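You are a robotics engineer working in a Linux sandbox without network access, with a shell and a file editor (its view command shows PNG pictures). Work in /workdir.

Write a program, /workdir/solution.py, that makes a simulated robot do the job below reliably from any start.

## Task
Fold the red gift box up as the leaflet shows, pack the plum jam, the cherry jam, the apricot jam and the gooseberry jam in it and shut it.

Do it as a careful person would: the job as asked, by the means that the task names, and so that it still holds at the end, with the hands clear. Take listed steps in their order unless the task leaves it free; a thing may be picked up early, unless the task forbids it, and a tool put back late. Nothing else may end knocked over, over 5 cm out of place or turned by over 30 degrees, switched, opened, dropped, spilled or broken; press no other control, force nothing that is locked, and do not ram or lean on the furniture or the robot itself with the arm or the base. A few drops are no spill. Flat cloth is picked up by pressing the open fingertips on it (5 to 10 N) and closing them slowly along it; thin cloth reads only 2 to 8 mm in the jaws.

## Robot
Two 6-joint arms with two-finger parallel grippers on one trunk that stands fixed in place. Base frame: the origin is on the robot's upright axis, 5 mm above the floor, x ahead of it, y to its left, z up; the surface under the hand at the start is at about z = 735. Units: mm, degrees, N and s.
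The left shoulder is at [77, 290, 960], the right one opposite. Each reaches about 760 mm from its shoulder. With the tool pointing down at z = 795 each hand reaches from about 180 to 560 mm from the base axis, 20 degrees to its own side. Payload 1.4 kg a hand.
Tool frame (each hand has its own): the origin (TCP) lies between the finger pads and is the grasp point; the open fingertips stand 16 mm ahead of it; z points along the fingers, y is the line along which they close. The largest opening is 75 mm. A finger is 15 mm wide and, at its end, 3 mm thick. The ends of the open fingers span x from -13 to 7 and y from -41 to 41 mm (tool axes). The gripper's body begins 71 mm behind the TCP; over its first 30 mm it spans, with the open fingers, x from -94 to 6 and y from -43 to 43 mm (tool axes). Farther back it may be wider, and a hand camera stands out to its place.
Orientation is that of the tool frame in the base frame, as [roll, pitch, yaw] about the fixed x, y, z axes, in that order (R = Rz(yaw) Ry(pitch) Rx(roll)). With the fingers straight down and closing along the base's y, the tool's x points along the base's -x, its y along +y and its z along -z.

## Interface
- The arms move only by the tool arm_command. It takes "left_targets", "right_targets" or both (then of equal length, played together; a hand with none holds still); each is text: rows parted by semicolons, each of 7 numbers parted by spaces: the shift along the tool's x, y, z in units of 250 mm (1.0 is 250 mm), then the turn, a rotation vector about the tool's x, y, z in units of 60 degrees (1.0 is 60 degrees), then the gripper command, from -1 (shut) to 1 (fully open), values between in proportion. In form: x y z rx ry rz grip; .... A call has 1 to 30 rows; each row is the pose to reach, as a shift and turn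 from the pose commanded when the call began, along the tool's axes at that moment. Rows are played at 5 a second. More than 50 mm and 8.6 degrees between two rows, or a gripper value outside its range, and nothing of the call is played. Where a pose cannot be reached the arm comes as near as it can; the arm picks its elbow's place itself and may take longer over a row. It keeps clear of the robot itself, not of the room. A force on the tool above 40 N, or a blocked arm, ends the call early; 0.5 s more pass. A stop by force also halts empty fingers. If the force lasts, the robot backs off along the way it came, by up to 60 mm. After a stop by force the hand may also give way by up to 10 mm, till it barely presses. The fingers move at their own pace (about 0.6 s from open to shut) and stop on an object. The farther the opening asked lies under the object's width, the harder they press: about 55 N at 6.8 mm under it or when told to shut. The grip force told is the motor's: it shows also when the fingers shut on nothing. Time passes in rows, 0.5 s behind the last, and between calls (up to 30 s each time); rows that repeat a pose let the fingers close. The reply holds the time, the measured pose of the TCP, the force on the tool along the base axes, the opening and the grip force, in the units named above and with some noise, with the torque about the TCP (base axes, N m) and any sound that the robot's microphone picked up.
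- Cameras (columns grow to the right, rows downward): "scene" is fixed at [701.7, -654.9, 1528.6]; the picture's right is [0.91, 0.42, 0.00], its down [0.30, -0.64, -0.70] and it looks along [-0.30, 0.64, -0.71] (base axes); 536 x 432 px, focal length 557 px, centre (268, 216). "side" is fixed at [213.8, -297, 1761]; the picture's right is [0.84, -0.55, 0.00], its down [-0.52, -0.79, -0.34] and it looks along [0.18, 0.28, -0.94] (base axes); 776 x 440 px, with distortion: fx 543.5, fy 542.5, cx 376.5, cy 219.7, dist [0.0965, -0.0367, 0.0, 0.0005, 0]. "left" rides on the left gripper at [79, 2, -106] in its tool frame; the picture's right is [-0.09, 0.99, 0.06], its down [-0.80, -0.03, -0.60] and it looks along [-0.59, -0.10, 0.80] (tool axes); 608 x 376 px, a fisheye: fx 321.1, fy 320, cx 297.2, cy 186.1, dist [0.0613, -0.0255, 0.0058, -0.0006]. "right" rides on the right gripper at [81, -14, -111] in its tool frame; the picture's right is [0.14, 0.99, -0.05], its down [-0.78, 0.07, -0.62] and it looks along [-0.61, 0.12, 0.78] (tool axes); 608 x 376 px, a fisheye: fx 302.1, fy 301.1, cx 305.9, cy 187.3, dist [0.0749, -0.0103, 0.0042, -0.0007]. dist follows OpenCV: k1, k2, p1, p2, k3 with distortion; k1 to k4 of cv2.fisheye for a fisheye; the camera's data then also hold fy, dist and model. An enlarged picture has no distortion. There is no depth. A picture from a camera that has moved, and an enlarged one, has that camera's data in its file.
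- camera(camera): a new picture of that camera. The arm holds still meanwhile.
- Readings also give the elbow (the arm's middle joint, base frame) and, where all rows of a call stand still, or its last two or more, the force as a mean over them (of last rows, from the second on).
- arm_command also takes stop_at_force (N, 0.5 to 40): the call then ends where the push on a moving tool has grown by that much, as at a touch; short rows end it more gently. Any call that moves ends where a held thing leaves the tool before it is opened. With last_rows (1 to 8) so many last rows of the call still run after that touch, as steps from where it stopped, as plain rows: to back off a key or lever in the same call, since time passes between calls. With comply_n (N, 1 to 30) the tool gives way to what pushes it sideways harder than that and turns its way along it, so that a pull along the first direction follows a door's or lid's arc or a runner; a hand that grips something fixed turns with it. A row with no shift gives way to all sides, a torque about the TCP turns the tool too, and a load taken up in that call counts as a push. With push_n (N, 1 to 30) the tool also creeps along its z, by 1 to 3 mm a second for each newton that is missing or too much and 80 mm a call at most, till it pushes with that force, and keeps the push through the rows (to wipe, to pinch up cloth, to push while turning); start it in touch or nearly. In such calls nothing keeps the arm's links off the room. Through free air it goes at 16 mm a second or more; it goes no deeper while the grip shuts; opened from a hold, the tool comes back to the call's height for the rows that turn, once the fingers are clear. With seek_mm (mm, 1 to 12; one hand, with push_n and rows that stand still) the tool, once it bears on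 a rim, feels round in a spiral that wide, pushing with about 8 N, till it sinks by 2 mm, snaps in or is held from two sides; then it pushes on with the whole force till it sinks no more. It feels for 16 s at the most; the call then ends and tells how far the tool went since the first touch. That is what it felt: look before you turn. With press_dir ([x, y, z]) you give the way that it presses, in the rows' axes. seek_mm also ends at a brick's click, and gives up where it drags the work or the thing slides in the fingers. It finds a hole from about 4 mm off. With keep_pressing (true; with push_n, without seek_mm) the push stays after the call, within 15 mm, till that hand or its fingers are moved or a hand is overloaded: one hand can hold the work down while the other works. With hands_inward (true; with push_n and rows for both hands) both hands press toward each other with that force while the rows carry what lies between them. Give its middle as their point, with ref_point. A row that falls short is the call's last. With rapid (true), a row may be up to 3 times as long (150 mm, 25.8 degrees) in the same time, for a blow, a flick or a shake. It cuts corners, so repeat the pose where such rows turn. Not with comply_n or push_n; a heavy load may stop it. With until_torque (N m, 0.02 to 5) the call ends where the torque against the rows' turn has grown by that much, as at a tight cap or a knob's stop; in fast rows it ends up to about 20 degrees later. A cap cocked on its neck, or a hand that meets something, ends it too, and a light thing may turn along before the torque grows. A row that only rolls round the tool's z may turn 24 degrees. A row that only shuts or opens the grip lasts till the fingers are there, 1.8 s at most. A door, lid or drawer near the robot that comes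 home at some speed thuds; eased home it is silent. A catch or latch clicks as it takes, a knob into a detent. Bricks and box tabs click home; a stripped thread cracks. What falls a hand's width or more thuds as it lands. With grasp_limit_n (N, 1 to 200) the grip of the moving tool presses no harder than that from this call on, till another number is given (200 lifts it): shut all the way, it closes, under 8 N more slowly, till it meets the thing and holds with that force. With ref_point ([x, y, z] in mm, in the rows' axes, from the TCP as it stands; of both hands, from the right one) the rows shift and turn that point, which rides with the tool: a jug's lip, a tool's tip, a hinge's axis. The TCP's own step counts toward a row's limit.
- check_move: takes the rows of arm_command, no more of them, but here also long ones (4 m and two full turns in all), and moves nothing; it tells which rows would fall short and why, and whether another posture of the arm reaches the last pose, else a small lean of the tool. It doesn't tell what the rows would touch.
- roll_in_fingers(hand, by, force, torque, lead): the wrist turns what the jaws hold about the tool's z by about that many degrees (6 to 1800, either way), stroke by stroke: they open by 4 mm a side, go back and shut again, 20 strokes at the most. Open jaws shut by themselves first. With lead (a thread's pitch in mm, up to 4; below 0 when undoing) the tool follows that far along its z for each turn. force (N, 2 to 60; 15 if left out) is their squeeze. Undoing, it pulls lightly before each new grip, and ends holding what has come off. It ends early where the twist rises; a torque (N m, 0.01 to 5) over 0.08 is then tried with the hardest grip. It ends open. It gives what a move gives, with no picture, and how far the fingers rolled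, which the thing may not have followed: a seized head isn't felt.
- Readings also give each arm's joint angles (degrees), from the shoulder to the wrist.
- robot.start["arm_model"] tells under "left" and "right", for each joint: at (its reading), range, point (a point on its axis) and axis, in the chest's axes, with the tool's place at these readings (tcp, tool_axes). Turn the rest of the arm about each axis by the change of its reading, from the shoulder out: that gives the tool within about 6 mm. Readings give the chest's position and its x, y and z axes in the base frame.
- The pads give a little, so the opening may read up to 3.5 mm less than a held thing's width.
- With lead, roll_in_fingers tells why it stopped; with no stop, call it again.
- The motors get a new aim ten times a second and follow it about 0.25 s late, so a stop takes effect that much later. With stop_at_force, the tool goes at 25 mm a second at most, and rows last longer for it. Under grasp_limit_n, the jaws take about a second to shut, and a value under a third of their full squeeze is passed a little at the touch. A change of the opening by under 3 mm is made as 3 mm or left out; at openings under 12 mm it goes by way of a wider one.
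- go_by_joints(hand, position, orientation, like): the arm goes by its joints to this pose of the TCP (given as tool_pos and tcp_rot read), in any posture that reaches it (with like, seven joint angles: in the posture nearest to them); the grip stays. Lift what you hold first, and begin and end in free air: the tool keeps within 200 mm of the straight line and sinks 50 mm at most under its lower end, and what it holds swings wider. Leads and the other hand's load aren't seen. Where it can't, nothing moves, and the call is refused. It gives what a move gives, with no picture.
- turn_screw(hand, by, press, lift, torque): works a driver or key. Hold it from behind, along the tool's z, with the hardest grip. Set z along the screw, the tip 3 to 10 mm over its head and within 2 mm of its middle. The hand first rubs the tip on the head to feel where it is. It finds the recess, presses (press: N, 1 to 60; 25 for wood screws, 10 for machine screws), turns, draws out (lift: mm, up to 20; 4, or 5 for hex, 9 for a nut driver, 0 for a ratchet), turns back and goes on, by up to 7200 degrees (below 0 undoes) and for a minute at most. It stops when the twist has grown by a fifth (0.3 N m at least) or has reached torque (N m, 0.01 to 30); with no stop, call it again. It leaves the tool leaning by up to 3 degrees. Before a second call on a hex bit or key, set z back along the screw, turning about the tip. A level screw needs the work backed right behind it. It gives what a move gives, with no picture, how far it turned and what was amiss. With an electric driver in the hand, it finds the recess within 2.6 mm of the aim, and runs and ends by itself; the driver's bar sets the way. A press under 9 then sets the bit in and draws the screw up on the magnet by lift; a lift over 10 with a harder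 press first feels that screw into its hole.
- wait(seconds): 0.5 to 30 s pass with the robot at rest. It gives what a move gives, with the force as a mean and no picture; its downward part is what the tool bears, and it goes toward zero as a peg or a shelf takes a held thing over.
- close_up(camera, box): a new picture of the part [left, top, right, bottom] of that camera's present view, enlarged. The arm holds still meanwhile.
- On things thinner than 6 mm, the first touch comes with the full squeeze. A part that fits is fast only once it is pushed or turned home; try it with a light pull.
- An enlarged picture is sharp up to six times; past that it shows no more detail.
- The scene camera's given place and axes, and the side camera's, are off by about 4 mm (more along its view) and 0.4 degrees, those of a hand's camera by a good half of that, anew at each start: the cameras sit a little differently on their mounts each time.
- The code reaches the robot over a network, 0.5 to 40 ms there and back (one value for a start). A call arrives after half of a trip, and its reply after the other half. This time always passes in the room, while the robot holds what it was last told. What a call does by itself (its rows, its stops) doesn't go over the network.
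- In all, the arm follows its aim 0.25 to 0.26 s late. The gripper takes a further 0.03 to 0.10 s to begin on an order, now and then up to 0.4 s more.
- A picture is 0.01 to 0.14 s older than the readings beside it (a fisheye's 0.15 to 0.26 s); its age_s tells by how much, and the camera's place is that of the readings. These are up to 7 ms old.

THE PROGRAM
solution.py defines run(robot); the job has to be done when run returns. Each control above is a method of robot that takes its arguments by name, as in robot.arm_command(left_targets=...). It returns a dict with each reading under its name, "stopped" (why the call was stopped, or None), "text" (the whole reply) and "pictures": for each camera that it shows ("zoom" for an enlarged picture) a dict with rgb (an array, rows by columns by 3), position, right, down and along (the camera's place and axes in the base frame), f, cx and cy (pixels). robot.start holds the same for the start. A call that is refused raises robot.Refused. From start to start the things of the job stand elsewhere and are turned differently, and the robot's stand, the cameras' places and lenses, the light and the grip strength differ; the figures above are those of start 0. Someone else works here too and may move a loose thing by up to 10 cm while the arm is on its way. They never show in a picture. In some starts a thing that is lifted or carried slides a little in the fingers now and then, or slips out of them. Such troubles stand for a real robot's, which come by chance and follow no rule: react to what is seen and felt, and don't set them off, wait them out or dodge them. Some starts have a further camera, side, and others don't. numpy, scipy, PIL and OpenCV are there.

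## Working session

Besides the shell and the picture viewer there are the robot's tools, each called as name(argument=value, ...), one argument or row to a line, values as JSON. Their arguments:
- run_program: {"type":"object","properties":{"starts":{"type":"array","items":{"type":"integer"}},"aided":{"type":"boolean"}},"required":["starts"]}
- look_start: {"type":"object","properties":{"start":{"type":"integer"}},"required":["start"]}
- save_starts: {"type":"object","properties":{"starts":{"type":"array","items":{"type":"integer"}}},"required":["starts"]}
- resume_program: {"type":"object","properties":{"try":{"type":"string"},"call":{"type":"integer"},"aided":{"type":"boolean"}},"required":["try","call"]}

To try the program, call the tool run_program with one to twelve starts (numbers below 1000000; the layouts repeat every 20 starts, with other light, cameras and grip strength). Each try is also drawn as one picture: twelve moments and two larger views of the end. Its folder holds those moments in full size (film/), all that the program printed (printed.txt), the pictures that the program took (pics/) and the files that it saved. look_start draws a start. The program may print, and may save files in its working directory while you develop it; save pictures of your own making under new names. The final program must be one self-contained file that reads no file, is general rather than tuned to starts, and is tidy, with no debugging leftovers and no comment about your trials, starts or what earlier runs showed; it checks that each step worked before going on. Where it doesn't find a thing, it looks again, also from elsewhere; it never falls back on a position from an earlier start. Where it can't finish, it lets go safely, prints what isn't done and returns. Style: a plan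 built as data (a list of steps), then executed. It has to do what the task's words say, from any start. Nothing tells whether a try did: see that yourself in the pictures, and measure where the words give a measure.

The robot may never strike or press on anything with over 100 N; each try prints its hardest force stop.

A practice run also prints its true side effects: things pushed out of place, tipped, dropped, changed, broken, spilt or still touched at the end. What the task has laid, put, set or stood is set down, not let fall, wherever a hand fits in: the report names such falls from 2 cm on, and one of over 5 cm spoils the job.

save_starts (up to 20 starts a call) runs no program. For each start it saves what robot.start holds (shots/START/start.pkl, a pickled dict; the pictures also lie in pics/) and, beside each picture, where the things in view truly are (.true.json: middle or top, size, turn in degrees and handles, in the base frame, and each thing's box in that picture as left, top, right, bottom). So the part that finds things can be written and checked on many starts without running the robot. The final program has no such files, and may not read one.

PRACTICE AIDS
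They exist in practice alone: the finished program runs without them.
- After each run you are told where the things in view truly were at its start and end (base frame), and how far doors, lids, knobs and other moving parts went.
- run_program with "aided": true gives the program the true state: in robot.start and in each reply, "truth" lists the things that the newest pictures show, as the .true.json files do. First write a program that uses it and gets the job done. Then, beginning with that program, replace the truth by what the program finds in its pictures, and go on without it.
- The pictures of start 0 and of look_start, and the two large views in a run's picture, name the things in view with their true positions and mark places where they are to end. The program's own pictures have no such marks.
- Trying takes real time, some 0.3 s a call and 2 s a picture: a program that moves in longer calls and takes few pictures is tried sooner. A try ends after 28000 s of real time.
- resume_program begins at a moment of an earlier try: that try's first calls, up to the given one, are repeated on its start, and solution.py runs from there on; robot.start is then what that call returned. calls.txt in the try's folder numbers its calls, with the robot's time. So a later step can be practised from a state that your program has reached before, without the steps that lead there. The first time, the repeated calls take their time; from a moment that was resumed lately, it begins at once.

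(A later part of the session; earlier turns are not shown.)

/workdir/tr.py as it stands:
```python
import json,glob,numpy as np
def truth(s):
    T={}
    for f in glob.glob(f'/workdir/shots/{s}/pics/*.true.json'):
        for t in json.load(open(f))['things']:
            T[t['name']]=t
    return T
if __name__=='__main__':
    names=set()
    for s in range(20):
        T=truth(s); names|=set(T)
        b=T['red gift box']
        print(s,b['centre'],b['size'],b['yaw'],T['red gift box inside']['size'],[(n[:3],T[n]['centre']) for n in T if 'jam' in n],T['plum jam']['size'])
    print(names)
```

```bash
cd /workdir; cat > solution.py <<'E'
import numpy as np
from PIL import Image
def run(robot):
    k=536/480
    boxes=[[250,20,480,250],[265,25,365,125],[320,45,420,145],[380,65,480,165],[250,85,350,185],[330,120,450,240],[80,140,290,350],[90,150,210,270],[150,230,290,350]]
    for i,b in enumerate(boxes):
        r=robot.close_up(camera='scene',box=[int(v*k) for v in b])
        p=r['pictures']['zoom']
        print({a:(b.shape if a=='rgb' else b) for a,b in p.items()})
        Image.fromarray(p['rgb']).save(f'z{i}.png')
    print(r['text'])
    print([a for a in dir(robot) if not a.startswith('_')])
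E
python3 -c "
from tr import *
for s in (5,1):
  T=truth(s)
  for n,t in T.items(): print(t)
"
```

```text
{'name': 'red gift box', 'centre': [335.0, -51.0, 740.0], 'size': [183.0, 153.0, 3.0], 'yaw': -171.0, 'tilt': 0, 'foot_top_z': [738.0, 741.0], 'box': [-81, 61, 29, 211]}
{'name': 'plum jam', 'centre': [555.0, -185.0, 765.0], 'size': [42.0, 42.0, 37.0], 'yaw': -77.0, 'tilt': 0, 'foot_top_z': [746.0, 783.0], 'box': [-22, 249, 3, 278]}
{'name': 'red gift box inside', 'top': [336.0, -53.0, 741.0], 'size': [156.0, 116.0], 'yaw': -171.0}
{'name': 'cherry jam', 'centre': [538.0, -4.0, 765.0], 'size': [42.0, 42.0, 37.0], 'yaw': 11.0, 'tilt': 0, 'foot_top_z': [746.0, 783.0], 'box': [24, 236, 53, 270]}
{'name': 'apricot jam', 'centre': [529.0, 65.0, 765.0], 'size': [42.0, 42.0, 37.0], 'yaw': -166.0, 'tilt': 0, 'foot_top_z': [746.0, 783.0], 'box': [46, 228, 81, 265]}
{'name': 'gooseberry jam', 'centre': [531.0, -124.0, 765.0], 'size': [42.0, 42.0, 37.0], 'yaw': -52.0, 'tilt': 0, 'foot_top_z': [746.0, 783.0], 'box': [-16, 238, 16, 270]}
{'name': 'red gift box back wall', 'centre': [352.0, -152.0, 740.0], 'moves': 'turns', 'axis': [-0.99, -0.16, 0.0], 'pivot': [348.0, -127.0, 740.0], 'now': -0.0, 'shut_open': [90.0, 0.0], 'box': [-81, 131, -19, 216]}
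{'name': 'red gift box right back ear', 'centre': [237.0, -171.0, 740.0], 'handles': [[244.0, -192.0, 740.0]], 'moves': 'turns', 'axis': [-0.99, -0.16, 0.0], 'pivot': [231.0, -143.0, 740.0], 'now': 0.0, 'shut_open': [90.0, 0.0]}
{'name': 'red gift box right side', 'centre': [220.0, -70.0, 740.0], 'moves': 'turns', 'axis': [-0.16, 0.99, 0.0], 'pivot': [245.0, -66.0, 740.0], 'now': 0.0, 'shut_open': [90.0, 0.0], 'box': [-77, 62, -54, 111]}
{'name': 'red gift box lid', 'centre': [368.0, -248.0, 740.0], 'moves': 'turns', 'axis': [-0.99, -0.16, 0.0], 'pivot': [356.0, -177.0, 740.0], 'now': 0.0, 'shut_open': [90.0, 0.0], 'box': [-81, 155, -32, 232]}
{'name': 'red gift box right lid wing', 'centre': [264.0, -268.0, 740.0], 'handles': [[250.0, -283.0, 740.0]], 'moves': 'turns', 'axis': [-0.16, 0.99, 0.0], 'pivot': [282.0, -262.0, 740.0], 'now': 0.0, 'shut_open': [90.0, 0.0]}
{'name': 'red gift box left back ear', 'centre': [468.0, -132.0, 740.0], 'handles': [[461.0, -156.0, 740.0]], 'moves': 'turns', 'axis': [-0.99, -0.16, 0.0], 'pivot': [464.0, -104.0, 740.0], 'now': 0.0, 'shut_open': [90.0, 0.0], 'box': [-30, 209, -1, 232]}
{'name': 'red gift box left side', 'centre': [451.0, -32.0, 740.0], 'moves': 'turns', 'axis': [0.16, -0.99, 0.0], 'pivot': [426.0, -36.0, 740.0], 'now': 0.0, 'shut_open': [90.0, 0.0], 'box': [-20, 185, 40, 231]}
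{'name': 'red gift box left lid wing', 'centre': [474.0, -233.0, 740.0], 'handles': [[491.0, -243.0, 740.0]], 'moves': 'turns', 'axis': [0.16, -0.99, 0.0], 'pivot': [454.0, -233.0, 740.0], 'now': 0.0, 'shut_open': [90.0, 0.0], 'box': [-55, 212, -25, 243]}
{'name': 'red gift box front wall', 'centre': [319.0, 50.0, 740.0], 'moves': 'turns', 'axis': [0.99, 0.16, 0.0], 'pivot': [323.0, 24.0, 740.0], 'now': -0.0, 'shut_open': [90.0, 0.0], 'box': [-65, 40, 50, 184]}
{'name': 'red gift box right front ear', 'centre': [203.0, 31.0, 740.0], 'handles': [[204.0, 54.0, 740.0]], 'moves': 'turns', 'axis': [0.99, 0.16, 0.0], 'pivot': [207.0, 2.0, 740.0], 'now': -0.0, 'shut_open': [90.0, 0.0], 'box': [-74, 29, -35, 90]}
{'name': 'red gift box', 'centre': [309.0, -135.0, 738.0], 'size': [183.0, 153.0, 3.0], 'yaw': -174.0, 'tilt': 0, 'foot_top_z': [736.0, 739.0], 'box': [-80, 59, -35, 136]}
{'name': 'plum jam', 'centre': [514.0, -102.0, 764.0], 'size': [43.0, 43.0, 38.0], 'yaw': -155.0, 'tilt': 0, 'foot_top_z': [745.0, 783.0], 'box': [-44, 170, -12, 204]}
{'name': 'red gift box inside', 'top': [309.0, -137.0, 739.0], 'size': [156.0, 116.0], 'yaw': -174.0}
{'name': 'cherry jam', 'centre': [527.0, -22.0, 764.0], 'size': [43.0, 43.0, 38.0], 'yaw': 135.0, 'tilt': 0, 'foot_top_z': [745.0, 783.0], 'box': [-13, 172, 19, 207]}
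{'name': 'apricot jam', 'centre': [500.0, -177.0, 764.0], 'size': [43.0, 43.0, 38.0], 'yaw': 175.0, 'tilt': 0, 'foot_top_z': [745.0, 783.0], 'box': [-69, 168, -40, 200]}
{'name': 'gooseberry jam', 'centre': [527.0, 50.0, 764.0], 'size': [43.0, 43.0, 38.0], 'yaw': -23.0, 'tilt': 0, 'foot_top_z': [745.0, 783.0], 'box': [15, 168, 51, 205]}
{'name': 'red gift box lid', 'centre': [331.0, -333.0, 738.0], 'moves': 'turns', 'axis': [-0.99, -0.11, 0.0], 'pivot': [323.0, -262.0, 738.0], 'now': 0.0, 'shut_open': [90.0, 0.0]}
{'name': 'red gift box left lid wing', 'centre': [437.0, -325.0, 738.0], 'handles': [[454.0, -335.0, 738.0]], 'moves': 'turns', 'axis': [0.11, -0.99, 0.0], 'pivot': [418.0, -324.0, 738.0], 'now': 0.0, 'shut_open': [90.0, 0.0]}
{'name': 'red gift box back wall', 'centre': [320.0, -237.0, 738.0], 'moves': 'turns', 'axis': [-0.99, -0.11, 0.0], 'pivot': [318.0, -212.0, 738.0], 'now': -0.0, 'shut_open': [90.0, 0.0]}
{'name': 'red gift box lid flap', 'centre': [341.0, -425.0, 738.0], 'handles': [[343.0, -439.0, 738.0]], 'moves': 'turns', 'axis': [-0.99, -0.11, 0.0], 'pivot': [339.0, -404.0, 738.0], 'now': 0.0, 'shut_open': [90.0, 0.0]}
{'name': 'red gift box left back ear', 'centre': [437.0, -224.0, 738.0], 'handles': [[429.0, -247.0, 738.0]], 'moves': 'turns', 'axis': [-0.99, -0.11, 0.0], 'pivot': [434.0, -195.0, 738.0], 'now': 0.0, 'shut_open': [90.0, 0.0], 'box': [-82, 134, -63, 163]}
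{'name': 'red gift box right lid wing', 'centre': [226.0, -348.0, 738.0], 'handles': [[212.0, -362.0, 738.0]], 'moves': 'turns', 'axis': [-0.11, 0.99, 0.0], 'pivot': [245.0, -343.0, 738.0], 'now': 0.0, 'shut_open': [90.0, 0.0]}
{'name': 'red gift box right back ear', 'centre': [204.0, -249.0, 738.0], 'handles': [[211.0, -271.0, 738.0]], 'moves': 'turns', 'axis': [-0.99, -0.11, 0.0], 'pivot': [200.0, -221.0, 738.0], 'now': 0.0, 'shut_open': [90.0, 0.0]}
{'name': 'red gift box left side', 'centre': [426.0, -123.0, 738.0], 'moves': 'turns', 'axis': [0.11, -0.99, 0.0], 'pivot': [400.0, -125.0, 738.0], 'now': 0.0, 'shut_open': [90.0, 0.0], 'box': [-82, 110, -23, 160]}
{'name': 'red gift box right side', 'centre': [193.0, -148.0, 738.0], 'moves': 'turns', 'axis': [-0.11, 0.99, 0.0], 'pivot': [218.0, -145.0, 738.0], 'now': 0.0, 'shut_open': [90.0, 0.0]}
{'name': 'jam board', 'centre': [526.0, -69.0, 741.0], 'size': [309.0, 69.0, 8.0], 'yaw': -95.0, 'tilt': 0, 'foot_top_z': [736.0, 745.0], 'box': [-66, 158, 71, 198]}
```

run_program(
  starts=[19],
)

```text
start 19: the program ran to its end; ended at 1 s after 9 calls; force stops 0; side effects: none; picture: runs/002_start19/film.png
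truly, at the start (base frame, mm): red gift box middle [297.0, -62.0, 746.0], turned -179.0 degrees; plum jam middle [498.0, -173.0, 773.0], turned 39.0 degrees; red gift box inside top [297.0, -64.0, 748.0], turned -179.0 degrees; cherry jam middle [522.0, -250.0, 773.0], turned -131.0 degrees; apricot jam middle [538.0, -32.0, 773.0], turned -43.0 degrees; gooseberry jam middle [518.0, -101.0, 773.0], turned -26.0 degrees; red gift box front wall middle [296.0, 40.0, 746.0], turned to -0.0 degrees (shut 90.0, open 0.0); red gift box wall top middle [296.0, 69.0, 746.0], turned to -0.0 degrees (shut 90.0, open 0.0); red gift box inner wall middle [295.0, 97.0, 746.0], turned to -0.0 degrees (shut 90.0, open 0.0); red gift box right front ear middle [179.0, 39.0, 746.0], turned to -0.0 degrees (shut 90.0, open 0.0); red gift box lid middle [299.0, -262.0, 746.0], turned to 0.0 degrees (shut 90.0, open 0.0); red gift box left front ear middle [413.0, 41.0, 746.0], turned to -0.0 degrees (shut 90.0, open 0.0); red gift box right side middle [180.0, -64.0, 746.0], turned to 0.0 degrees (shut 90.0, open 0.0); red gift box lid flap middle [300.0, -354.0, 746.0], turned to 0.0 degrees (shut 90.0, open 0.0); red gift box left lid wing middle [406.0, -264.0, 746.0], turned to 0.0 degrees (shut 90.0, open 0.0); red gift box back wall middle [298.0, -165.0, 746.0], turned to -0.0 degrees (shut 90.0, open 0.0)
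truly, at the end (base frame, mm): red gift box middle [297.0, -62.0, 746.0], turned -179.0 degrees; plum jam middle [498.0, -173.0, 773.0], turned 39.0 degrees; red gift box inside top [297.0, -64.0, 748.0], turned -179.0 degrees; cherry jam middle [522.0, -250.0, 773.0], turned -131.0 degrees; apricot jam middle [538.0, -32.0, 773.0], turned -43.0 degrees; gooseberry jam middle [518.0, -101.0, 773.0], turned -26.0 degrees; red gift box front wall middle [296.0, 40.0, 746.0], turned to -0.0 degrees (shut 90.0, open 0.0); red gift box wall top middle [296.0, 69.0, 746.0], turned to -0.0 degrees (shut 90.0, open 0.0); red gift box inner wall middle [295.0, 97.0, 746.0], turned to -0.0 degrees (shut 90.0, open 0.0); red gift box right front ear middle [179.0, 39.0, 746.0], turned to -0.0 degrees (shut 90.0, open 0.0); red gift box lid middle [299.0, -262.0, 746.0], turned to 0.0 degrees (shut 90.0, open 0.0); red gift box left front ear middle [413.0, 41.0, 746.0], turned to -0.0 degrees (shut 90.0, open 0.0); red gift box right side middle [180.0, -64.0, 746.0], turned to 0.0 degrees (shut 90.0, open 0.0); red gift box lid flap middle [300.0, -354.0, 746.0], turned to 0.0 degrees (shut 90.0, open 0.0); red gift box left lid wing middle [406.0, -264.0, 746.0], turned to 0.0 degrees (shut 90.0, open 0.0); red gift box back wall middle [298.0, -165.0, 746.0], turned to -0.0 degrees (shut 90.0, open 0.0)
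truly, parts that move: red gift box front wall turns from 90 (shut) to 0 (open) degrees: -0 at the start, -0 to -0 on the way, -0 at the end; red gift box wall top turns from 90 (shut) to 0 (open) degrees: -0 at the start, -0 to -0 on the way, -0 at the end; red gift box inner wall turns from 90 (shut) to 0 (open) degrees: -0 at the start, -0 to -0 on the way, -0 at the end; red gift box right front ear turns from 90 (shut) to 0 (open) degrees: -0 at the start, -0 to -0 on the way, -0 at the end; red gift box lid turns from 90 (shut) to 0 (open) degrees: 0 at the start, 0 to 0 on the way, 0 at the end; red gift box left front ear turns from 90 (shut) to 0 (open) degrees: -0 at the start, -0 to -0 on the way, -0 at the end; red gift box right side turns from 90 (shut) to 0 (open) degrees: 0 at the start, 0 to 0 on the way, 0 at the end; red gift box lid flap turns from 90 (shut) to 0 (open) degrees: 0 at the start, 0 to 0 on the way, 0 at the end
{'position': array([ 156.3, -781.9, 1331.6]), 'right': array([ 0.9178, -0.397 ,  0.    ]), 'down': array([-0.2388, -0.5521, -0.7989]), 'along': array([ 0.3171,  0.7332, -0.6015]), 'f': 849.6, 'cx': 85.5, 'cy': 326.1, 'age_s': 0.07, 'rgb': (432, 536, 3)}
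{'position': array([ 156.3, -781.9, 1331.6]), 'right': array([ 0.9178, -0.397 ,  0.    ]), 'down': array([-0.2388, -0.5521, -0.7989]), 'along': array([ 0.3171,  0.7332, -0.6015]), 'f': 1949.6, 'cx': -52.1, 'cy': 729.0, 'age_s': 0.09, 'rgb': (432, 536, 3)}
{'position': array([ 156.3, -781.9, 1331.6]), 'right': array([ 0.9178, -0.397 ,  0.    ]), 'down': array([-0.2388, -0.5521, -0.7989]), 'along': array([ 0.3171,  0.7332, -0.6015]), 'f': 1967.2, 'cx': -296.3, 'cy': 646.1, 'age_s': 0.063, 'rgb': (432, 536, 3)}
{'position': array([ 156.3, -781.9, 1331.6]), 'right': array([ 0.9178, -0.397 ,  0.    ]), 'down': array([-0.2388, -0.5521, -0.7989]), 'along': array([ 0.3171,  0.7332, -0.6015]), 'f': 1949.6, 'cx': -497.7, 'cy': 555.4, 'age_s': 0.093, 'rgb': (432, 536, 3)}
{'position': array([ 156.3, -781.9, 1331.6]), 'right': array([ 0.9178, -0.397 ,  0.    ]), 'down': array([-0.2388, -0.5521, -0.7989]), 'along': array([ 0.3171,  0.7332, -0.6015]), 'f': 1949.6, 'cx': 11.5, 'cy': 470.6, 'age_s': 0.067, 'rgb': (432, 536, 3)}
{'position': array([ 156.3, -781.9, 1331.6]), 'right': array([ 0.9178, -0.397 ,  0.    ]), 'down': array([-0.2388, -0.5521, -0.7989]), 'along': array([ 0.3171,  0.7332, -0.6015]), 'f': 1629.5, 'cx': -270.4, 'cy': 264.4, 'age_s': 0.087, 'rgb': (432, 536, 3)}
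{'position': array([ 156.3, -781.9, 1331.6]), 'right': array([ 0.9178, -0.397 ,  0.    ]), 'down': array([-0.2388, -0.5521, -0.7989]), 'along': array([ 0.3171,  0.7332, -0.6015]), 'f': 933.1, 'cx': 382.5, 'cy': 110.8, 'age_s': 0.093, 'rgb': (432, 536, 3)}
{'position': array([ 156.3, -781.9, 1331.6]), 'right': array([ 0.9178, -0.397 ,  0.    ]), 'down': array([-0.2388, -0.5521, -0.7989]), 'along': array([ 0.3171,  0.7332, -0.6015]), 'f': 1629.5, 'cx': 593.6, 'cy': 158.0, 'age_s': 0.077, 'rgb': (432, 536, 3)}
{'position': array([ 156.3, -781.9, 1331.6]), 'right': array([ 0.9178, -0.397 ,  0.    ]), 'down': array([-0.2388, -0.5521, -0.7989]), 'along': array([ 0.3171,  0.7332, -0.6015]), 'f': 1629.5, 'cx': 342.1, 'cy': -129.0, 'age_s': 0.07, 'rgb': (432, 536, 3)}
3.22 times; it has an f, cx and cy of its own
['Refused', 'start']
```

```bash
cd /workdir; ls -R runs/002_start19 | head -60; cat > mm.py <<'E'
import sys,cv2,numpy as np
# mm.py out cols scale files...
out=sys.argv[1]; cols=int(sys.argv[2]); sc=float(sys.argv[3]); fs=sys.argv[4:]
ims=[cv2.imread(f) for f in fs]
ims=[cv2.resize(i,None,fx=sc,fy=sc,interpolation=cv2.INTER_CUBIC if sc>1 else cv2.INTER_AREA) for i in ims]
H=max(i.shape[0] for i in ims); W=max(i.shape[1] for i in ims)
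rows=(len(ims)+cols-1)//cols
M=np.zeros((rows*H,cols*W,3),np.uint8)
for k,i in enumerate(ims):
    r,c=divmod(k,cols)
    cv2.putText(i,fs[k].split('/')[-1][:-4],(3,14),0,0.5,(0,255,255),1)
    M[r*H:r*H+i.shape[0],c*W:c*W+i.shape[1]]=i
cv2.imwrite(out,M)
E
python3 mm.py m.png 3 1.15 runs/002_start19/z?.png
```

```text
runs/002_start19:
calls.txt
film
film.png
pics
printed.txt
solution.py
z0.png
z1.png
z2.png
z3.png
z4.png
z5.png
z6.png
z7.png
z8.png

runs/002_start19/film:
00_0s.png
01_0s.png
02_0s.png
03_0s.png
04_0s.png
05_0s.png
06_1s.png
07_1s.png
08_1s.png
09_1s.png
10_1s.png
11_1s.png

runs/002_start19/pics:
000_left.json
000_left.png
000_right.json
000_right.png
000_scene.json
000_scene.png
000_side.json
000_side.png
001_zoom.json
001_zoom.png
002_zoom.json
002_zoom.png
003_zoom.json
003_zoom.png
004_zoom.json
004_zoom.png
005_zoom.json
005_zoom.png
006_zoom.json
006_zoom.png
007_zoom.json
007_zoom.png
008_zoom.json
008_zoom.png
009_zoom.json
009_zoom.png
```

View /workdir/m.png

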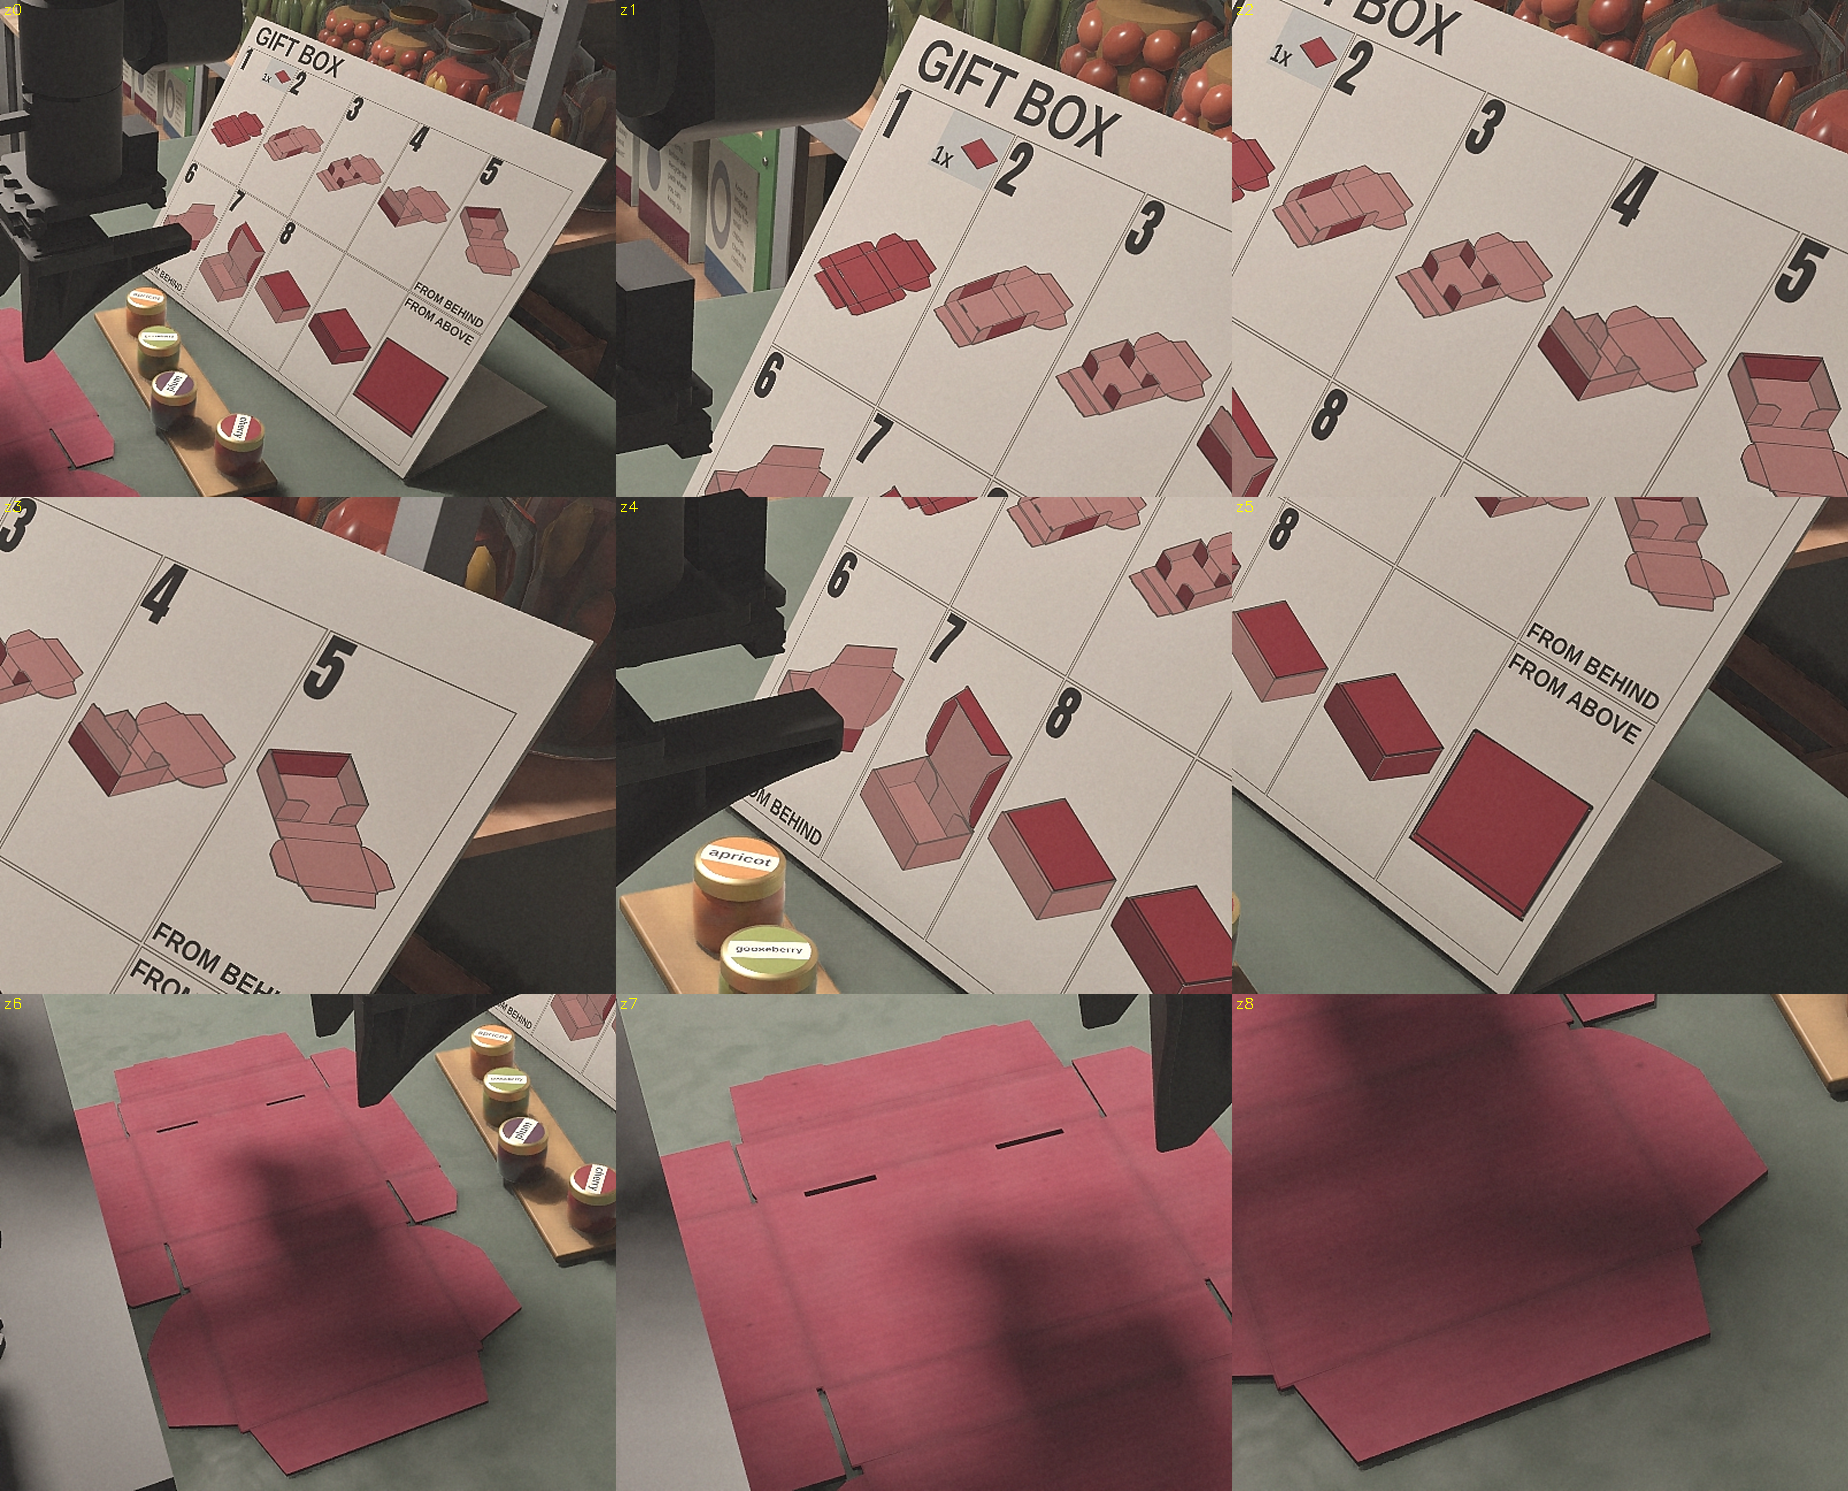

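```bash
mkdir -p /workdir/dev; cd /workdir; cat > dev/lib0.py <<'E'
import pickle, time
import numpy as np, cv2
from scipy.spatial.transform import Rotation as Rot
def rpy(a): return Rot.from_euler('xyz',a,degrees=True).as_matrix()
def rv(axis,deg):
    a=np.asarray(axis,float); return Rot.from_rotvec(a/np.linalg.norm(a)*np.radians(deg)).as_matrix()
DOWN=np.diag([-1.,1,-1])
class Rig:
    def __init__(s,robot):
        s.r=robot; s.last=robot.start; s.log=[]
        s.cmd={h:(np.array(s.last[h+'_tool_pos'],float),rpy(s.last[h+'_tcp_rot'])) for h in('left','right')}
        s.grip={'left':1,'right':1}
    def rec(s,r,tag=''):
        s.last=r; d=dict(r); d['cmd']=dict(s.cmd); d['tag']=tag; s.log.append(d); return r
    def joints(s,h,p,R):
        r=s.r.go_by_joints(hand=h,position=[float(v) for v in p],orientation=[float(v) for v in Rot.from_matrix(R).as_euler('xyz',degrees=True)])
        s.cmd[h]=(np.array(p,float),R); return s.rec(r)
    def move(s,h,p,R=None,grip=None,step=30,hold=0,**kw):
        p0,R0=s.cmd[h]; R=R0 if R is None else R
        if grip is not None: s.grip[h]=grip
        d=R0.T@(np.array(p)-p0); w=np.degrees(Rot.from_matrix(R0.T@R).as_rotvec())
        n=int(max(1,np.ceil(np.linalg.norm(d)/step),np.ceil(np.linalg.norm(w)/7)))
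        fr=[(i+1)/n for i in range(n)]+[1]*hold
        rows='; '.join(' '.join('%.5f'%v for v in [*(d*f/250),*(w*f/60),s.grip[h]]) for f in fr)
        r=s.r.arm_command(**{h+'_targets':rows},**kw)
        s.cmd[h]=(np.array(p,float),R); return s.rec(r)
    def err(s,h):
        p,R=s.cmd[h]
        return np.round(np.array(s.last[h+'_tool_pos'])-p,1),np.round(np.degrees(Rot.from_matrix(rpy(s.last[h+'_tcp_rot'])@R.T).as_rotvec()),1)
    def cam(s,c,tag=''): return s.rec(s.r.camera(camera=c),tag)['pictures'][c]
    def zoom(s,c,box,tag=''): return s.rec(s.r.close_up(camera=c,box=[int(v) for v in box]),tag or c)['pictures']['zoom']
    def save(s): pickle.dump([dict(s.r.start)]+s.log,open('log.pkl','wb'))
def project(c,P):
    P=np.atleast_2d(P)-c['position']; x=P@c['right'];y=P@c['down'];z=P@c['along']
    m=c.get('model'); fy=c.get('fy',c['f'])
    if m=='fisheye':
        r=np.hypot(x,y)+1e-9; t=np.arctan2(r,z); k=c['dist']; td=t*(1+k[0]*t**2+k[1]*t**4+k[2]*t**6+k[3]*t**8); a=x*td/r;b=y*td/r
    else:
        a=x/z;b=y/z
        if m=='radial':
            k1,k2,p1,p2,k3=c['dist']; r2=a*a+b*b; g=1+k1*r2+k2*r2**2+k3*r2**3
            a,b=a*g+2*p1*a*b+p2*(r2+2*a*a),b*g+p1*(r2+2*b*b)+2*p2*a*b
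    return np.stack([c['f']*a+c['cx'],fy*b+c['cy']],-1)
E
cat > dev/e1.py <<'E'
def run(robot):
    g=Rig(robot)
    T={t['name']:t for t in robot.start['truth']} if isinstance(robot.start['truth'],list) else robot.start['truth']
    print(list(T))
    b=T['red gift box']; c=np.array(b['centre'])
    t0=time.time()
    r=g.joints('left',[300,400,950],DOWN); print(r['text'],list(r['pictures']),list(r),time.time()-t0)
    r=g.joints('right',[300,-450,950],DOWN)
    print(g.err('left'),g.err('right'))
    Rb=rv([0,0,1],b['yaw']-180)
    for cam in('scene','side'):
        p=g.cam(cam)
        for (u0,u1,v0,v1) in [(-150,150,-320,190),(-150,150,40,190),(-150,150,-150,40),(-150,150,-320,-130)]:
            q=project(p,c+np.array([[u,v,0] for u in(u0,u1) for v in(v0,v1)])@Rb.T)
            H,W=p['rgb'].shape[:2]
            g.zoom(cam,[*np.maximum(q.min(0),0),*np.minimum(q.max(0),[W,H])])
    rng=np.random.default_rng(1)
    for h,sg in(('left',1),('right',-1)):
        for i in range(16):
            yaw=rng.uniform(-100,40)*sg; tilt=rng.uniform(0,40); az=rng.uniform(-150,30)*sg
            R=rv([np.sin(np.radians(az)),-np.cos(np.radians(az)),0],tilt)@rv([0,0,1],yaw)@DOWN
            al=R@np.array([-.35,0,.94]); 
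            tgt=c+[rng.uniform(-40,40),rng.uniform(-80,60),0]
            z=rng.uniform(60,170)
            cp=R@np.array([80,0,-108]); d=(z+cp[2])/-al[2]
            p=tgt-al*d-cp
            p[0]=max(p[0],230)
            t0=time.time()
            r=g.move(h,p,R,hold=1,grip=1 if i%2 else -1)
            print(h,i,np.round(p),*g.err(h),r[h+'_wrist_force'],r['stopped'],list(r['pictures']),round(time.time()-t0,1),r['t'])
            g.cam(h)
        g.move(h,[300,400*sg,950],DOWN)
    print(r['text'])
    g.save()
E
cat dev/lib0.py dev/e1.py > solution.py
```

```text
(no output)
```

run_program(
  starts=[10],
  aided=true,
)

```text
start 10: the program ran to its end; ended at 92 s after 78 calls; force stops 0; side effects: none; picture: runs/003_start10/film.png
truly, at the start (base frame, mm): red gift box middle [323.0, -49.0, 747.0], turned 166.0 degrees; plum jam middle [550.0, -83.0, 772.0], turned 155.0 degrees; red gift box inside top [323.0, -51.0, 749.0], turned 166.0 degrees; cherry jam middle [560.0, -159.0, 772.0], turned -177.0 degrees; apricot jam middle [551.0, -11.0, 772.0], turned -4.0 degrees; gooseberry jam middle [545.0, 73.0, 772.0], turned 148.0 degrees; red gift box wall top middle [356.0, 78.0, 747.0], turned to -0.0 degrees (shut 90.0, open 0.0); red gift box inner wall middle [363.0, 106.0, 747.0], turned to -0.0 degrees (shut 90.0, open 0.0); red gift box front wall middle [349.0, 50.0, 747.0], turned to -0.0 degrees (shut 90.0, open 0.0); red gift box right front ear middle [235.0, 79.0, 747.0], turned to -0.0 degrees (shut 90.0, open 0.0); red gift box back wall middle [298.0, -148.0, 747.0], turned to -0.0 degrees (shut 90.0, open 0.0); red gift box right side middle [210.0, -20.0, 747.0], turned to 0.0 degrees (shut 90.0, open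 0.0); red gift box left front ear middle [462.0, 21.0, 747.0], turned to -0.0 degrees (shut 90.0, open 0.0); red gift box lid middle [274.0, -242.0, 747.0], turned to -0.0 degrees (shut 90.0, open 0.0); red gift box right back ear middle [185.0, -118.0, 747.0], turned to 0.0 degrees (shut 90.0, open 0.0); red gift box left back ear middle [411.0, -177.0, 747.0], turned to 0.0 degrees (shut 90.0, open 0.0)
truly, at the end (base frame, mm): red gift box middle [323.0, -49.0, 747.0], turned 166.0 degrees; plum jam middle [550.0, -83.0, 772.0], turned 155.0 degrees; red gift box inside top [323.0, -51.0, 749.0], turned 166.0 degrees; cherry jam middle [560.0, -159.0, 772.0], turned -177.0 degrees; apricot jam middle [551.0, -11.0, 772.0], turned -4.0 degrees; gooseberry jam middle [545.0, 73.0, 772.0], turned 148.0 degrees; red gift box lid flap middle [251.0, -332.0, 747.0], turned to 0.0 degrees (shut 90.0, open 0.0); red gift box lid middle [274.0, -242.0, 747.0], turned to -0.0 degrees (shut 90.0, open 0.0); red gift box left lid wing middle [376.0, -272.0, 747.0], turned to 0.0 degrees (shut 90.0, open 0.0); red gift box right lid wing middle [170.0, -219.0, 747.0], turned to 0.0 degrees (shut 90.0, open 0.0); red gift box back wall middle [298.0, -148.0, 747.0], turned to -0.0 degrees (shut 90.0, open 0.0); red gift box left back ear middle [411.0, -177.0, 747.0], turned to 0.0 degrees (shut 90.0, open 0.0); red gift box right back ear middle [185.0, -118.0, 747.0], turned to 0.0 degrees (shut 90.0, open 0.0); red gift box inner wall middle [363.0, 106.0, 747.0], turned to -0.0 degrees (shut 90.0, open 0.0); red gift box right front ear middle [235.0, 79.0, 747.0], turned to -0.0 degrees (shut 90.0, open 0.0); red gift box wall top middle [356.0, 78.0, 747.0], turned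 to -0.0 degrees (shut 90.0, open 0.0)
truly, parts that move: red gift box wall top turns from 90 (shut) to 0 (open) degrees: -0 at the start, -0 to -0 on the way, -0 at the end; red gift box inner wall turns from 90 (shut) to 0 (open) degrees: -0 at the start, -0 to -0 on the way, -0 at the end; red gift box front wall turns from 90 (shut) to 0 (open) degrees: -0 at the start, -0 to -0 on the way, -0 at the end; red gift box right front ear turns from 90 (shut) to 0 (open) degrees: -0 at the start, -0 to -0 on the way, -0 at the end; red gift box back wall turns from 90 (shut) to 0 (open) degrees: -0 at the start, -0 to -0 on the way, -0 at the end; red gift box right side turns from 90 (shut) to 0 (open) degrees: 0 at the start, 0 to 0 on the way, 0 at the end; red gift box left front ear turns from 90 (shut) to 0 (open) degrees: -0 at the start, -0 to -0 on the way, -0 at the end; red gift box lid turns from 90 (shut) to 0 (open) degrees: -0 at the start, -0 to -0 on the way, -0 at the end
1.3] None [] 0.7 38.6
left 14 [296. -75. 842.] [ 0.8 -2.   4.6] [-0.9 -1.7 -0.8] [-4.6, 5.5, 0.0] None [] 0.7 40.3
left 15 [281. -79. 853.] [  2.7   4.5 -10.1] [2.1 0.4 1.5] [4.3, -5.1, -0.5] None [] 0.6 41.6
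right 0 [333. -94. 854.] [-5.5 -6.3 -0.9] [-1.2  0.7 -1.2] [-3.5, -3.1, -0.2] None [] 1.4 48.9
right 1 [279. -58. 829.] [-1.2 -1.9  0.4] [0.3 0.1 0.9] [-1.8, -4.3, 0.0] None [] 1.5 52.6
right 2 [ 284. -108.  891.] [ 0.9 -1.8 -2.4] [-0.7 -0.9 -0.4] [-3.8, -0.8, -2.0] None [] 0.7 54.3
right 3 [314. -46. 857.] [-4.4 -3.   2.5] [ 0.4  0.7 -1.2] [-4.3, -3.1, 0.5] None [] 0.9 56.5
right 4 [241. -91. 847.] [-2.2 -0.3 -1.8] [-0.3  1.7 -0.5] [2.3, 2.5, 0.4] None [] 0.8 58.4
right 5 [ 310. -110.  870.] [-1.2 -0.7  1.1] [ 0.  -0.8 -0.8] [-4.3, -2.8, -0.6] None [] 1.2 61.3
right 6 [230. -38. 908.] [-2.2 -2.  -5.6] [-0.4  0.8  1.1] [0.8, -2.7, -1.4] None [] 1.7 65.6
right 7 [ 351. -118.  822.] [ 0.1 -0.8  0.6] [-0.7 -0.9 -0.8] [-5.2, -1.2, 0.8] None [] 1.0 68.2
right 8 [356. -98. 823.] [-1.2 -2.5 -6.9] [-1.7  1.5 -0.9] [5.8, 0.9, -1.5] None [] 0.7 70.1
right 9 [ 344. -144.  888.] [-4.1  1.6 -7.2] [0.6 0.9 1.3] [0.0, 0.8, -2.1] None [] 1.1 72.8
right 10 [ 358. -146.  914.] [-1.8 -0.4 -7.9] [ 0.   1.6 -1. ] [0.1, 0.7, -2.3] None [] 1.6 76.7
right 11 [ 230. -155.  911.] [-0.2 -0.2  1.5] [-0.   0.3  1. ] [3.7, -1.7, 1.8] None [] 1.1 79.3
right 12 [230. -70. 849.] [ -5.5 -17.2   2.2] [ 4.2  6.3 -6.2] [-0.6, -3.4, 0.9] None [] 1.0 81.8
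right 13 [353.  -9. 838.] [  5.9 -22.4   3.5] [ 4.   2.9 -5.6] [-7.3, -3.4, 0.2] None [] 1.0 84.3
right 14 [ 370. -155.  840.] [-12.4 -19.7 -14.4] [ 5.1  5.4 -4.9] [4.2, 0.7, -1.8] None [] 1.0 86.8
right 15 [300.  -9. 876.] [  3.  -19.2   0.2] [ 4.8  5.2 -4. ] [-1.0, -1.2, -2.5] None [] 0.8 88.7
t: 88.7
left_tool_pos: [299.4, 395.8, 949.6]
left_tcp_rot: [-179.7, 0.6, -179.5]
left_wrist_force: [-4.7, -2.0, -2.5]
left_ft_torque: [-0.03, -0.08, 0.06]
left_finger_gap: 74.7
left_finger_force: 0.0
left_joint angles: [-19.0, 5.9, 0.0, 105.2, 68.4, 89.5, -18.5]
left_elbow: [104.9, 315.0, 1223.0]
right_tool_pos: [303.0, -27.9, 876.5]
right_tcp_rot: [173.6, 1.3, 135.7]
right_wrist_force: [-1.0, -1.2, -2.5]
right_ft_torque: [0.06, -0.03, 0.03]
right_finger_gap: 75.0
right_finger_force: 0.1
right_joint angles: [41.7, 18.6, 0.0, 107.0, 48.0, 90.8, 85.9]
right_elbow: [138.0, -230.9, 1209.9]
right joints allow a turn about the tool's z of: [30.0, -210.0]
chest position: [-0.0, -0.1, 959.9]
chest axes: [[1.0, 0.0, 0.0], [0.0, 1.0, 0.0], [0.0, 0.0, 1.0]]
```

```bash
cd /workdir; head -c 3500 runs/003_start10/printed.txt | tail -c 2200; echo; cat > dev/an0.py <<'E'
import pickle
L=pickle.load(open('runs/003_start10/log.pkl','rb'))
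std=('t:','left_','right_','chest')
for i,d in enumerate(L):
    x=[l for l in d['text'].split('\n') if not l.startswith(std)]
    if x and i>60: print(i,x)
print(L[-1].keys())
print(len(L[-1]['truth']), [len(d.get('truth',[])) for d in L])
E
python3 dev/an0.py; ls runs/003_start10/pics | head -40 | tr '\n' ' '; head -c 600 runs/003_start10/calls.txt
```

```text
 'right_ft_torque', 'right_finger_gap', 'right_finger_force', 'right_joint angles', 'right_elbow', 'chest position', 'chest axes', 'truth', 'pictures'] 0.7153480052947998
(array([ 0.9,  0.2, -0.7]), array([-0.2,  0.9,  0.7])) (array([-0.5,  1.7, -0.5]), array([ 0.3,  1. , -2.4]))
left 0 [396. -12. 854.] [2.6 4.  2.9] [ 0.3 -1.7 -0.3] [-9.1, 5.2, -0.4] None [] 1.7 6.5
left 1 [257.   2. 866.] [-0.9 -1.5 -3. ] [-0.2  0.7 -1.2] [3.6, -4.0, -0.3] None [] 1.1 8.9
left 2 [321. -40. 851.] [-0.8 -0.5  2.5] [ 0.  -0.9  0.9] [-5.3, 3.3, 0.3] None [] 1.2 11.6
left 3 [267. -30. 915.] [-1.9 -2.2  3.3] [-1.7  0.3  0.4] [-2.7, 5.2, -0.9] None [] 0.8 13.5
left 4 [230. -51. 914.] [ 0.4  1.5 -4.9] [ 1.1  0.7 -0.8] [3.8, -3.6, 0.0] None [] 1.7 17.4
left 5 [316. -25. 908.] [-4.3 -3.8  4. ] [-1.1 -0.   0.4] [-5.5, 6.6, -1.8] None [] 1.2 20.2
left 6 [266.  42. 901.] [ 2.1  3.4 -2.5] [1.2 0.6 1.5] [3.5, -3.3, 0.4] None [] 1.1 22.9
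left 7 [283. -54. 890.] [-1.3  0.7  3.7] [-1.  -0.1 -0.9] [-4.0, 7.5, -0.8] None [] 1.3 26.0
left 8 [252. -27. 895.] [-0.9  1.6 -6.4] [0.7 1.5 0.8] [1.7, -3.9, -0.4] None [] 1.1 28.8
left 9 [345.  -5. 859.] [1.5 0.8 2.2] [-0.5 -1.2  0.9] [-4.6, 4.3, -0.6] None [] 0.7 30.5
left 10 [343. -17. 838.] [-0.5  0.2  3.4] [ 0.1 -0.9 -1.4] [-6.1, 5.6, 0.3] None [] 0.5 31.6
left 11 [303. -96. 860.] [ -6.8   5.3 -11.4] [ 1.8  2.1 -1. ] [1.2, -0.3, -2.2] None [] 0.6 33.1
left 12 [230. -11. 908.] [-1.6  0.2 -3.5] [ 1.8 -0.1 -1.1] [1.7, -4.4, 0.5] None [] 1.5 36.9
left 13 [254.  10. 830.] [-1.6 -2.6  4.2] [-0.6  0.8 -0.1] [-0.4, 0.1, 1.3] None [] 0.7 38.6
left 14 [296. -75. 842.] [ 0.8 -2.   4.6] [-0.9 -1.7 -0.8] [-4.6, 5.5, 0.0] None [] 0.7 40.3
left 15 [281. -79. 853.] [  2.7   4.5 -10.1] [2.1 0.4 1.5] [4.3, -5.1, -0.5] None [] 0.6 41.6
right 0 [333. -94. 854.] [-5.5 -6.3 -0.9] [-1.2  0.7 -1.2] [-3.5, -3.1, -0.2] None [] 1.4 48.9
right 1 [279. -58. 829.] [-1.2 -1.9  0.4] [0.3 0.1 0.9] [-1.8, -4.3, 0.0] None [] 1.5 52.6
right 2 [ 284. -108.  891.] [ 0.9 -1.8 -2.4] [-0.7 -0.9 -0.4] [-3.8, -0.8, -2.0] None [] 0.7 54.3
right 3 [314. -46. 857.] [-4.4 -3.   2.5] [ 0.4  0.7 -1.2] [-4.3, -3.1, 0.5] None [] 0.9 56.5
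right 4 [241. -91. 847.] [-2.2 -0.3 -1.8] [-0.3  1.7 -0.5] [2.3, 
61 ['taken']
62 ["right joints allow a turn about the tool's z of: [130.0, -110.0]"]
63 ['taken']
64 ["right joints allow a turn about the tool's z of: [60.0, -180.0]"]
65 ['taken']
66 ["right joints allow a turn about the tool's z of: [170.0, -70.0]"]
67 ['taken']
68 ["right joints allow a turn about the tool's z of: [100.0, -150.0]"]
69 ['taken']
70 ["right hand out of reach, approached as far as the arm can: row 10 (row 10: the arm would meet the robot's body; short by 3.0 mm and 2.0 degrees)", "right joints allow a turn about the tool's z of: [120.0, -60.0]"]
71 ['taken']
72 ["right joints allow a turn about the tool's z of: [130.0, -110.0]"]
73 ['taken']
74 ["right joints allow a turn about the tool's z of: [100.0, -140.0]"]
75 ['taken']
76 ["right joints allow a turn about the tool's z of: [30.0, -210.0]"]
77 ['taken']
78 ["right joints allow a turn about the tool's z of: [150.0, -100.0]"]
dict_keys(['stopped', 'text', 't', 'left_tool_pos', 'left_tcp_rot', 'left_wrist_force', 'left_ft_torque', 'left_finger_gap', 'left_finger_force', 'left_joint angles', 'left_elbow', 'right_tool_pos', 'right_tcp_rot', 'right_wrist_force', 'right_ft_torque', 'right_finger_gap', 'right_finger_force', 'right_joint angles', 'right_elbow', "right joints allow a turn about the tool's z of", 'chest position', 'chest axes', 'truth', 'pictures', 'cmd', 'tag'])
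16 [16, 16, 16, 16, 16, 16, 16, 16, 16, 16, 16, 16, 16, 16, 16, 16, 16, 16, 16, 16, 16, 16, 16, 16, 16, 16, 16, 16, 16, 16, 16, 16, 16, 16, 16, 16, 16, 16, 16, 16, 16, 16, 16, 16, 16, 16, 16, 16, 16, 16, 16, 16, 16, 16, 16, 16, 16, 16, 16, 16, 16, 16, 16, 16, 16, 16, 16, 16, 16, 16, 16, 16, 16, 16, 16, 16, 16, 16, 16]
000_left.json 000_left.png 000_right.json 000_right.png 000_scene.json 000_scene.png 000_side.json 000_side.png 003_scene.json 003_scene.png 004_zoom.json 004_zoom.png 005_zoom.json 005_zoom.png 006_zoom.json 006_zoom.png 007_zoom.json 007_zoom.png 008_side.json 008_side.png 009_zoom.json 009_zoom.png 010_zoom.json 010_zoom.png 011_zoom.json 011_zoom.png 012_zoom.json 012_zoom.png 014_left.json 014_left.png 017_left.json 017_left.png 019_left.json 019_left.png 021_left.json 021_left.png 024_left.json 024_left.png 026_left.json 026_left.png 1 1.4 s go_by_joints
2 2.7 s go_by_joints
3 2.7 s camera
4 2.7 s close_up
5 2.7 s close_up
6 2.7 s close_up
7 2.8 s close_up
8 2.8 s camera
9 2.8 s close_up
10 2.8 s close_up
11 2.8 s close_up
12 2.8 s close_up
13 6.5 s arm_command
14 6.5 s camera
15 8.9 s arm_command
16 8.9 s camera
17 11.6 s arm_command
18 11.6 s camera
19 13.5 s arm_command
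20 13.5 s camera
21 17.4 s arm_command
22 17.4 s camera
23 20.2 s arm_command
24 20.2 s camera
25 22.9 s arm_command
26 22.9 s camera
27 26.0 s arm_command
28 26.0 s camera
29 28.8 s arm_command
30 28.8 s camera
31 30.5 s arm_command
32 30.5 s camera
33 
```

```bash
cd /workdir; python3 mm.py m.png 4 0.75 $(ls runs/003_start10/pics/0[1-3]*_left.png | head -8) $(ls runs/003_start10/pics/0[4-9]*_right.png | head -8)
cat > dev/an1.py <<'E'
import pickle,sys; sys.path.insert(0,'dev')
from lib0 import *
L=pickle.load(open('runs/003_start10/log.pkl','rb'))
T={t['name']:t for t in L[0]['truth']}
for n,t in T.items():
    if 'jam' not in n: print(n[12:],{k:v for k,v in t.items() if k in('centre','pivot','axis','yaw')})
E
python3 dev/an1.py
```

```text
 {'centre': [323.0, -49.0, 747.0], 'yaw': 166.0}
 inside {'yaw': 166.0}
 wall top {'centre': [356.0, 78.0, 747.0], 'axis': [0.97, -0.25, 0.0], 'pivot': [355.0, 75.0, 747.0]}
 inner wall {'centre': [363.0, 106.0, 747.0], 'axis': [0.97, -0.25, 0.0], 'pivot': [357.0, 81.0, 747.0]}
 front wall {'centre': [349.0, 50.0, 747.0], 'axis': [0.97, -0.25, 0.0], 'pivot': [342.0, 25.0, 747.0]}
 right front ear {'centre': [235.0, 79.0, 747.0], 'axis': [0.97, -0.25, 0.0], 'pivot': [227.0, 51.0, 747.0]}
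 back wall {'centre': [298.0, -148.0, 747.0], 'axis': [-0.97, 0.25, 0.0], 'pivot': [304.0, -123.0, 747.0]}
 right side {'centre': [210.0, -20.0, 747.0], 'axis': [0.25, 0.97, 0.0], 'pivot': [235.0, -26.0, 747.0]}
 left front ear {'centre': [462.0, 21.0, 747.0], 'axis': [0.97, -0.25, 0.0], 'pivot': [455.0, -7.0, 747.0]}
 lid {'centre': [274.0, -242.0, 747.0], 'axis': [-0.97, 0.25, 0.0], 'pivot': [291.0, -173.0, 747.0]}
 right back ear {'centre': [185.0, -118.0, 747.0], 'axis': [-0.97, 0.25, 0.0], 'pivot': [191.0, -91.0, 747.0]}
 left back ear {'centre': [411.0, -177.0, 747.0], 'axis': [-0.97, 0.25, 0.0], 'pivot': [419.0, -149.0, 747.0]}
```

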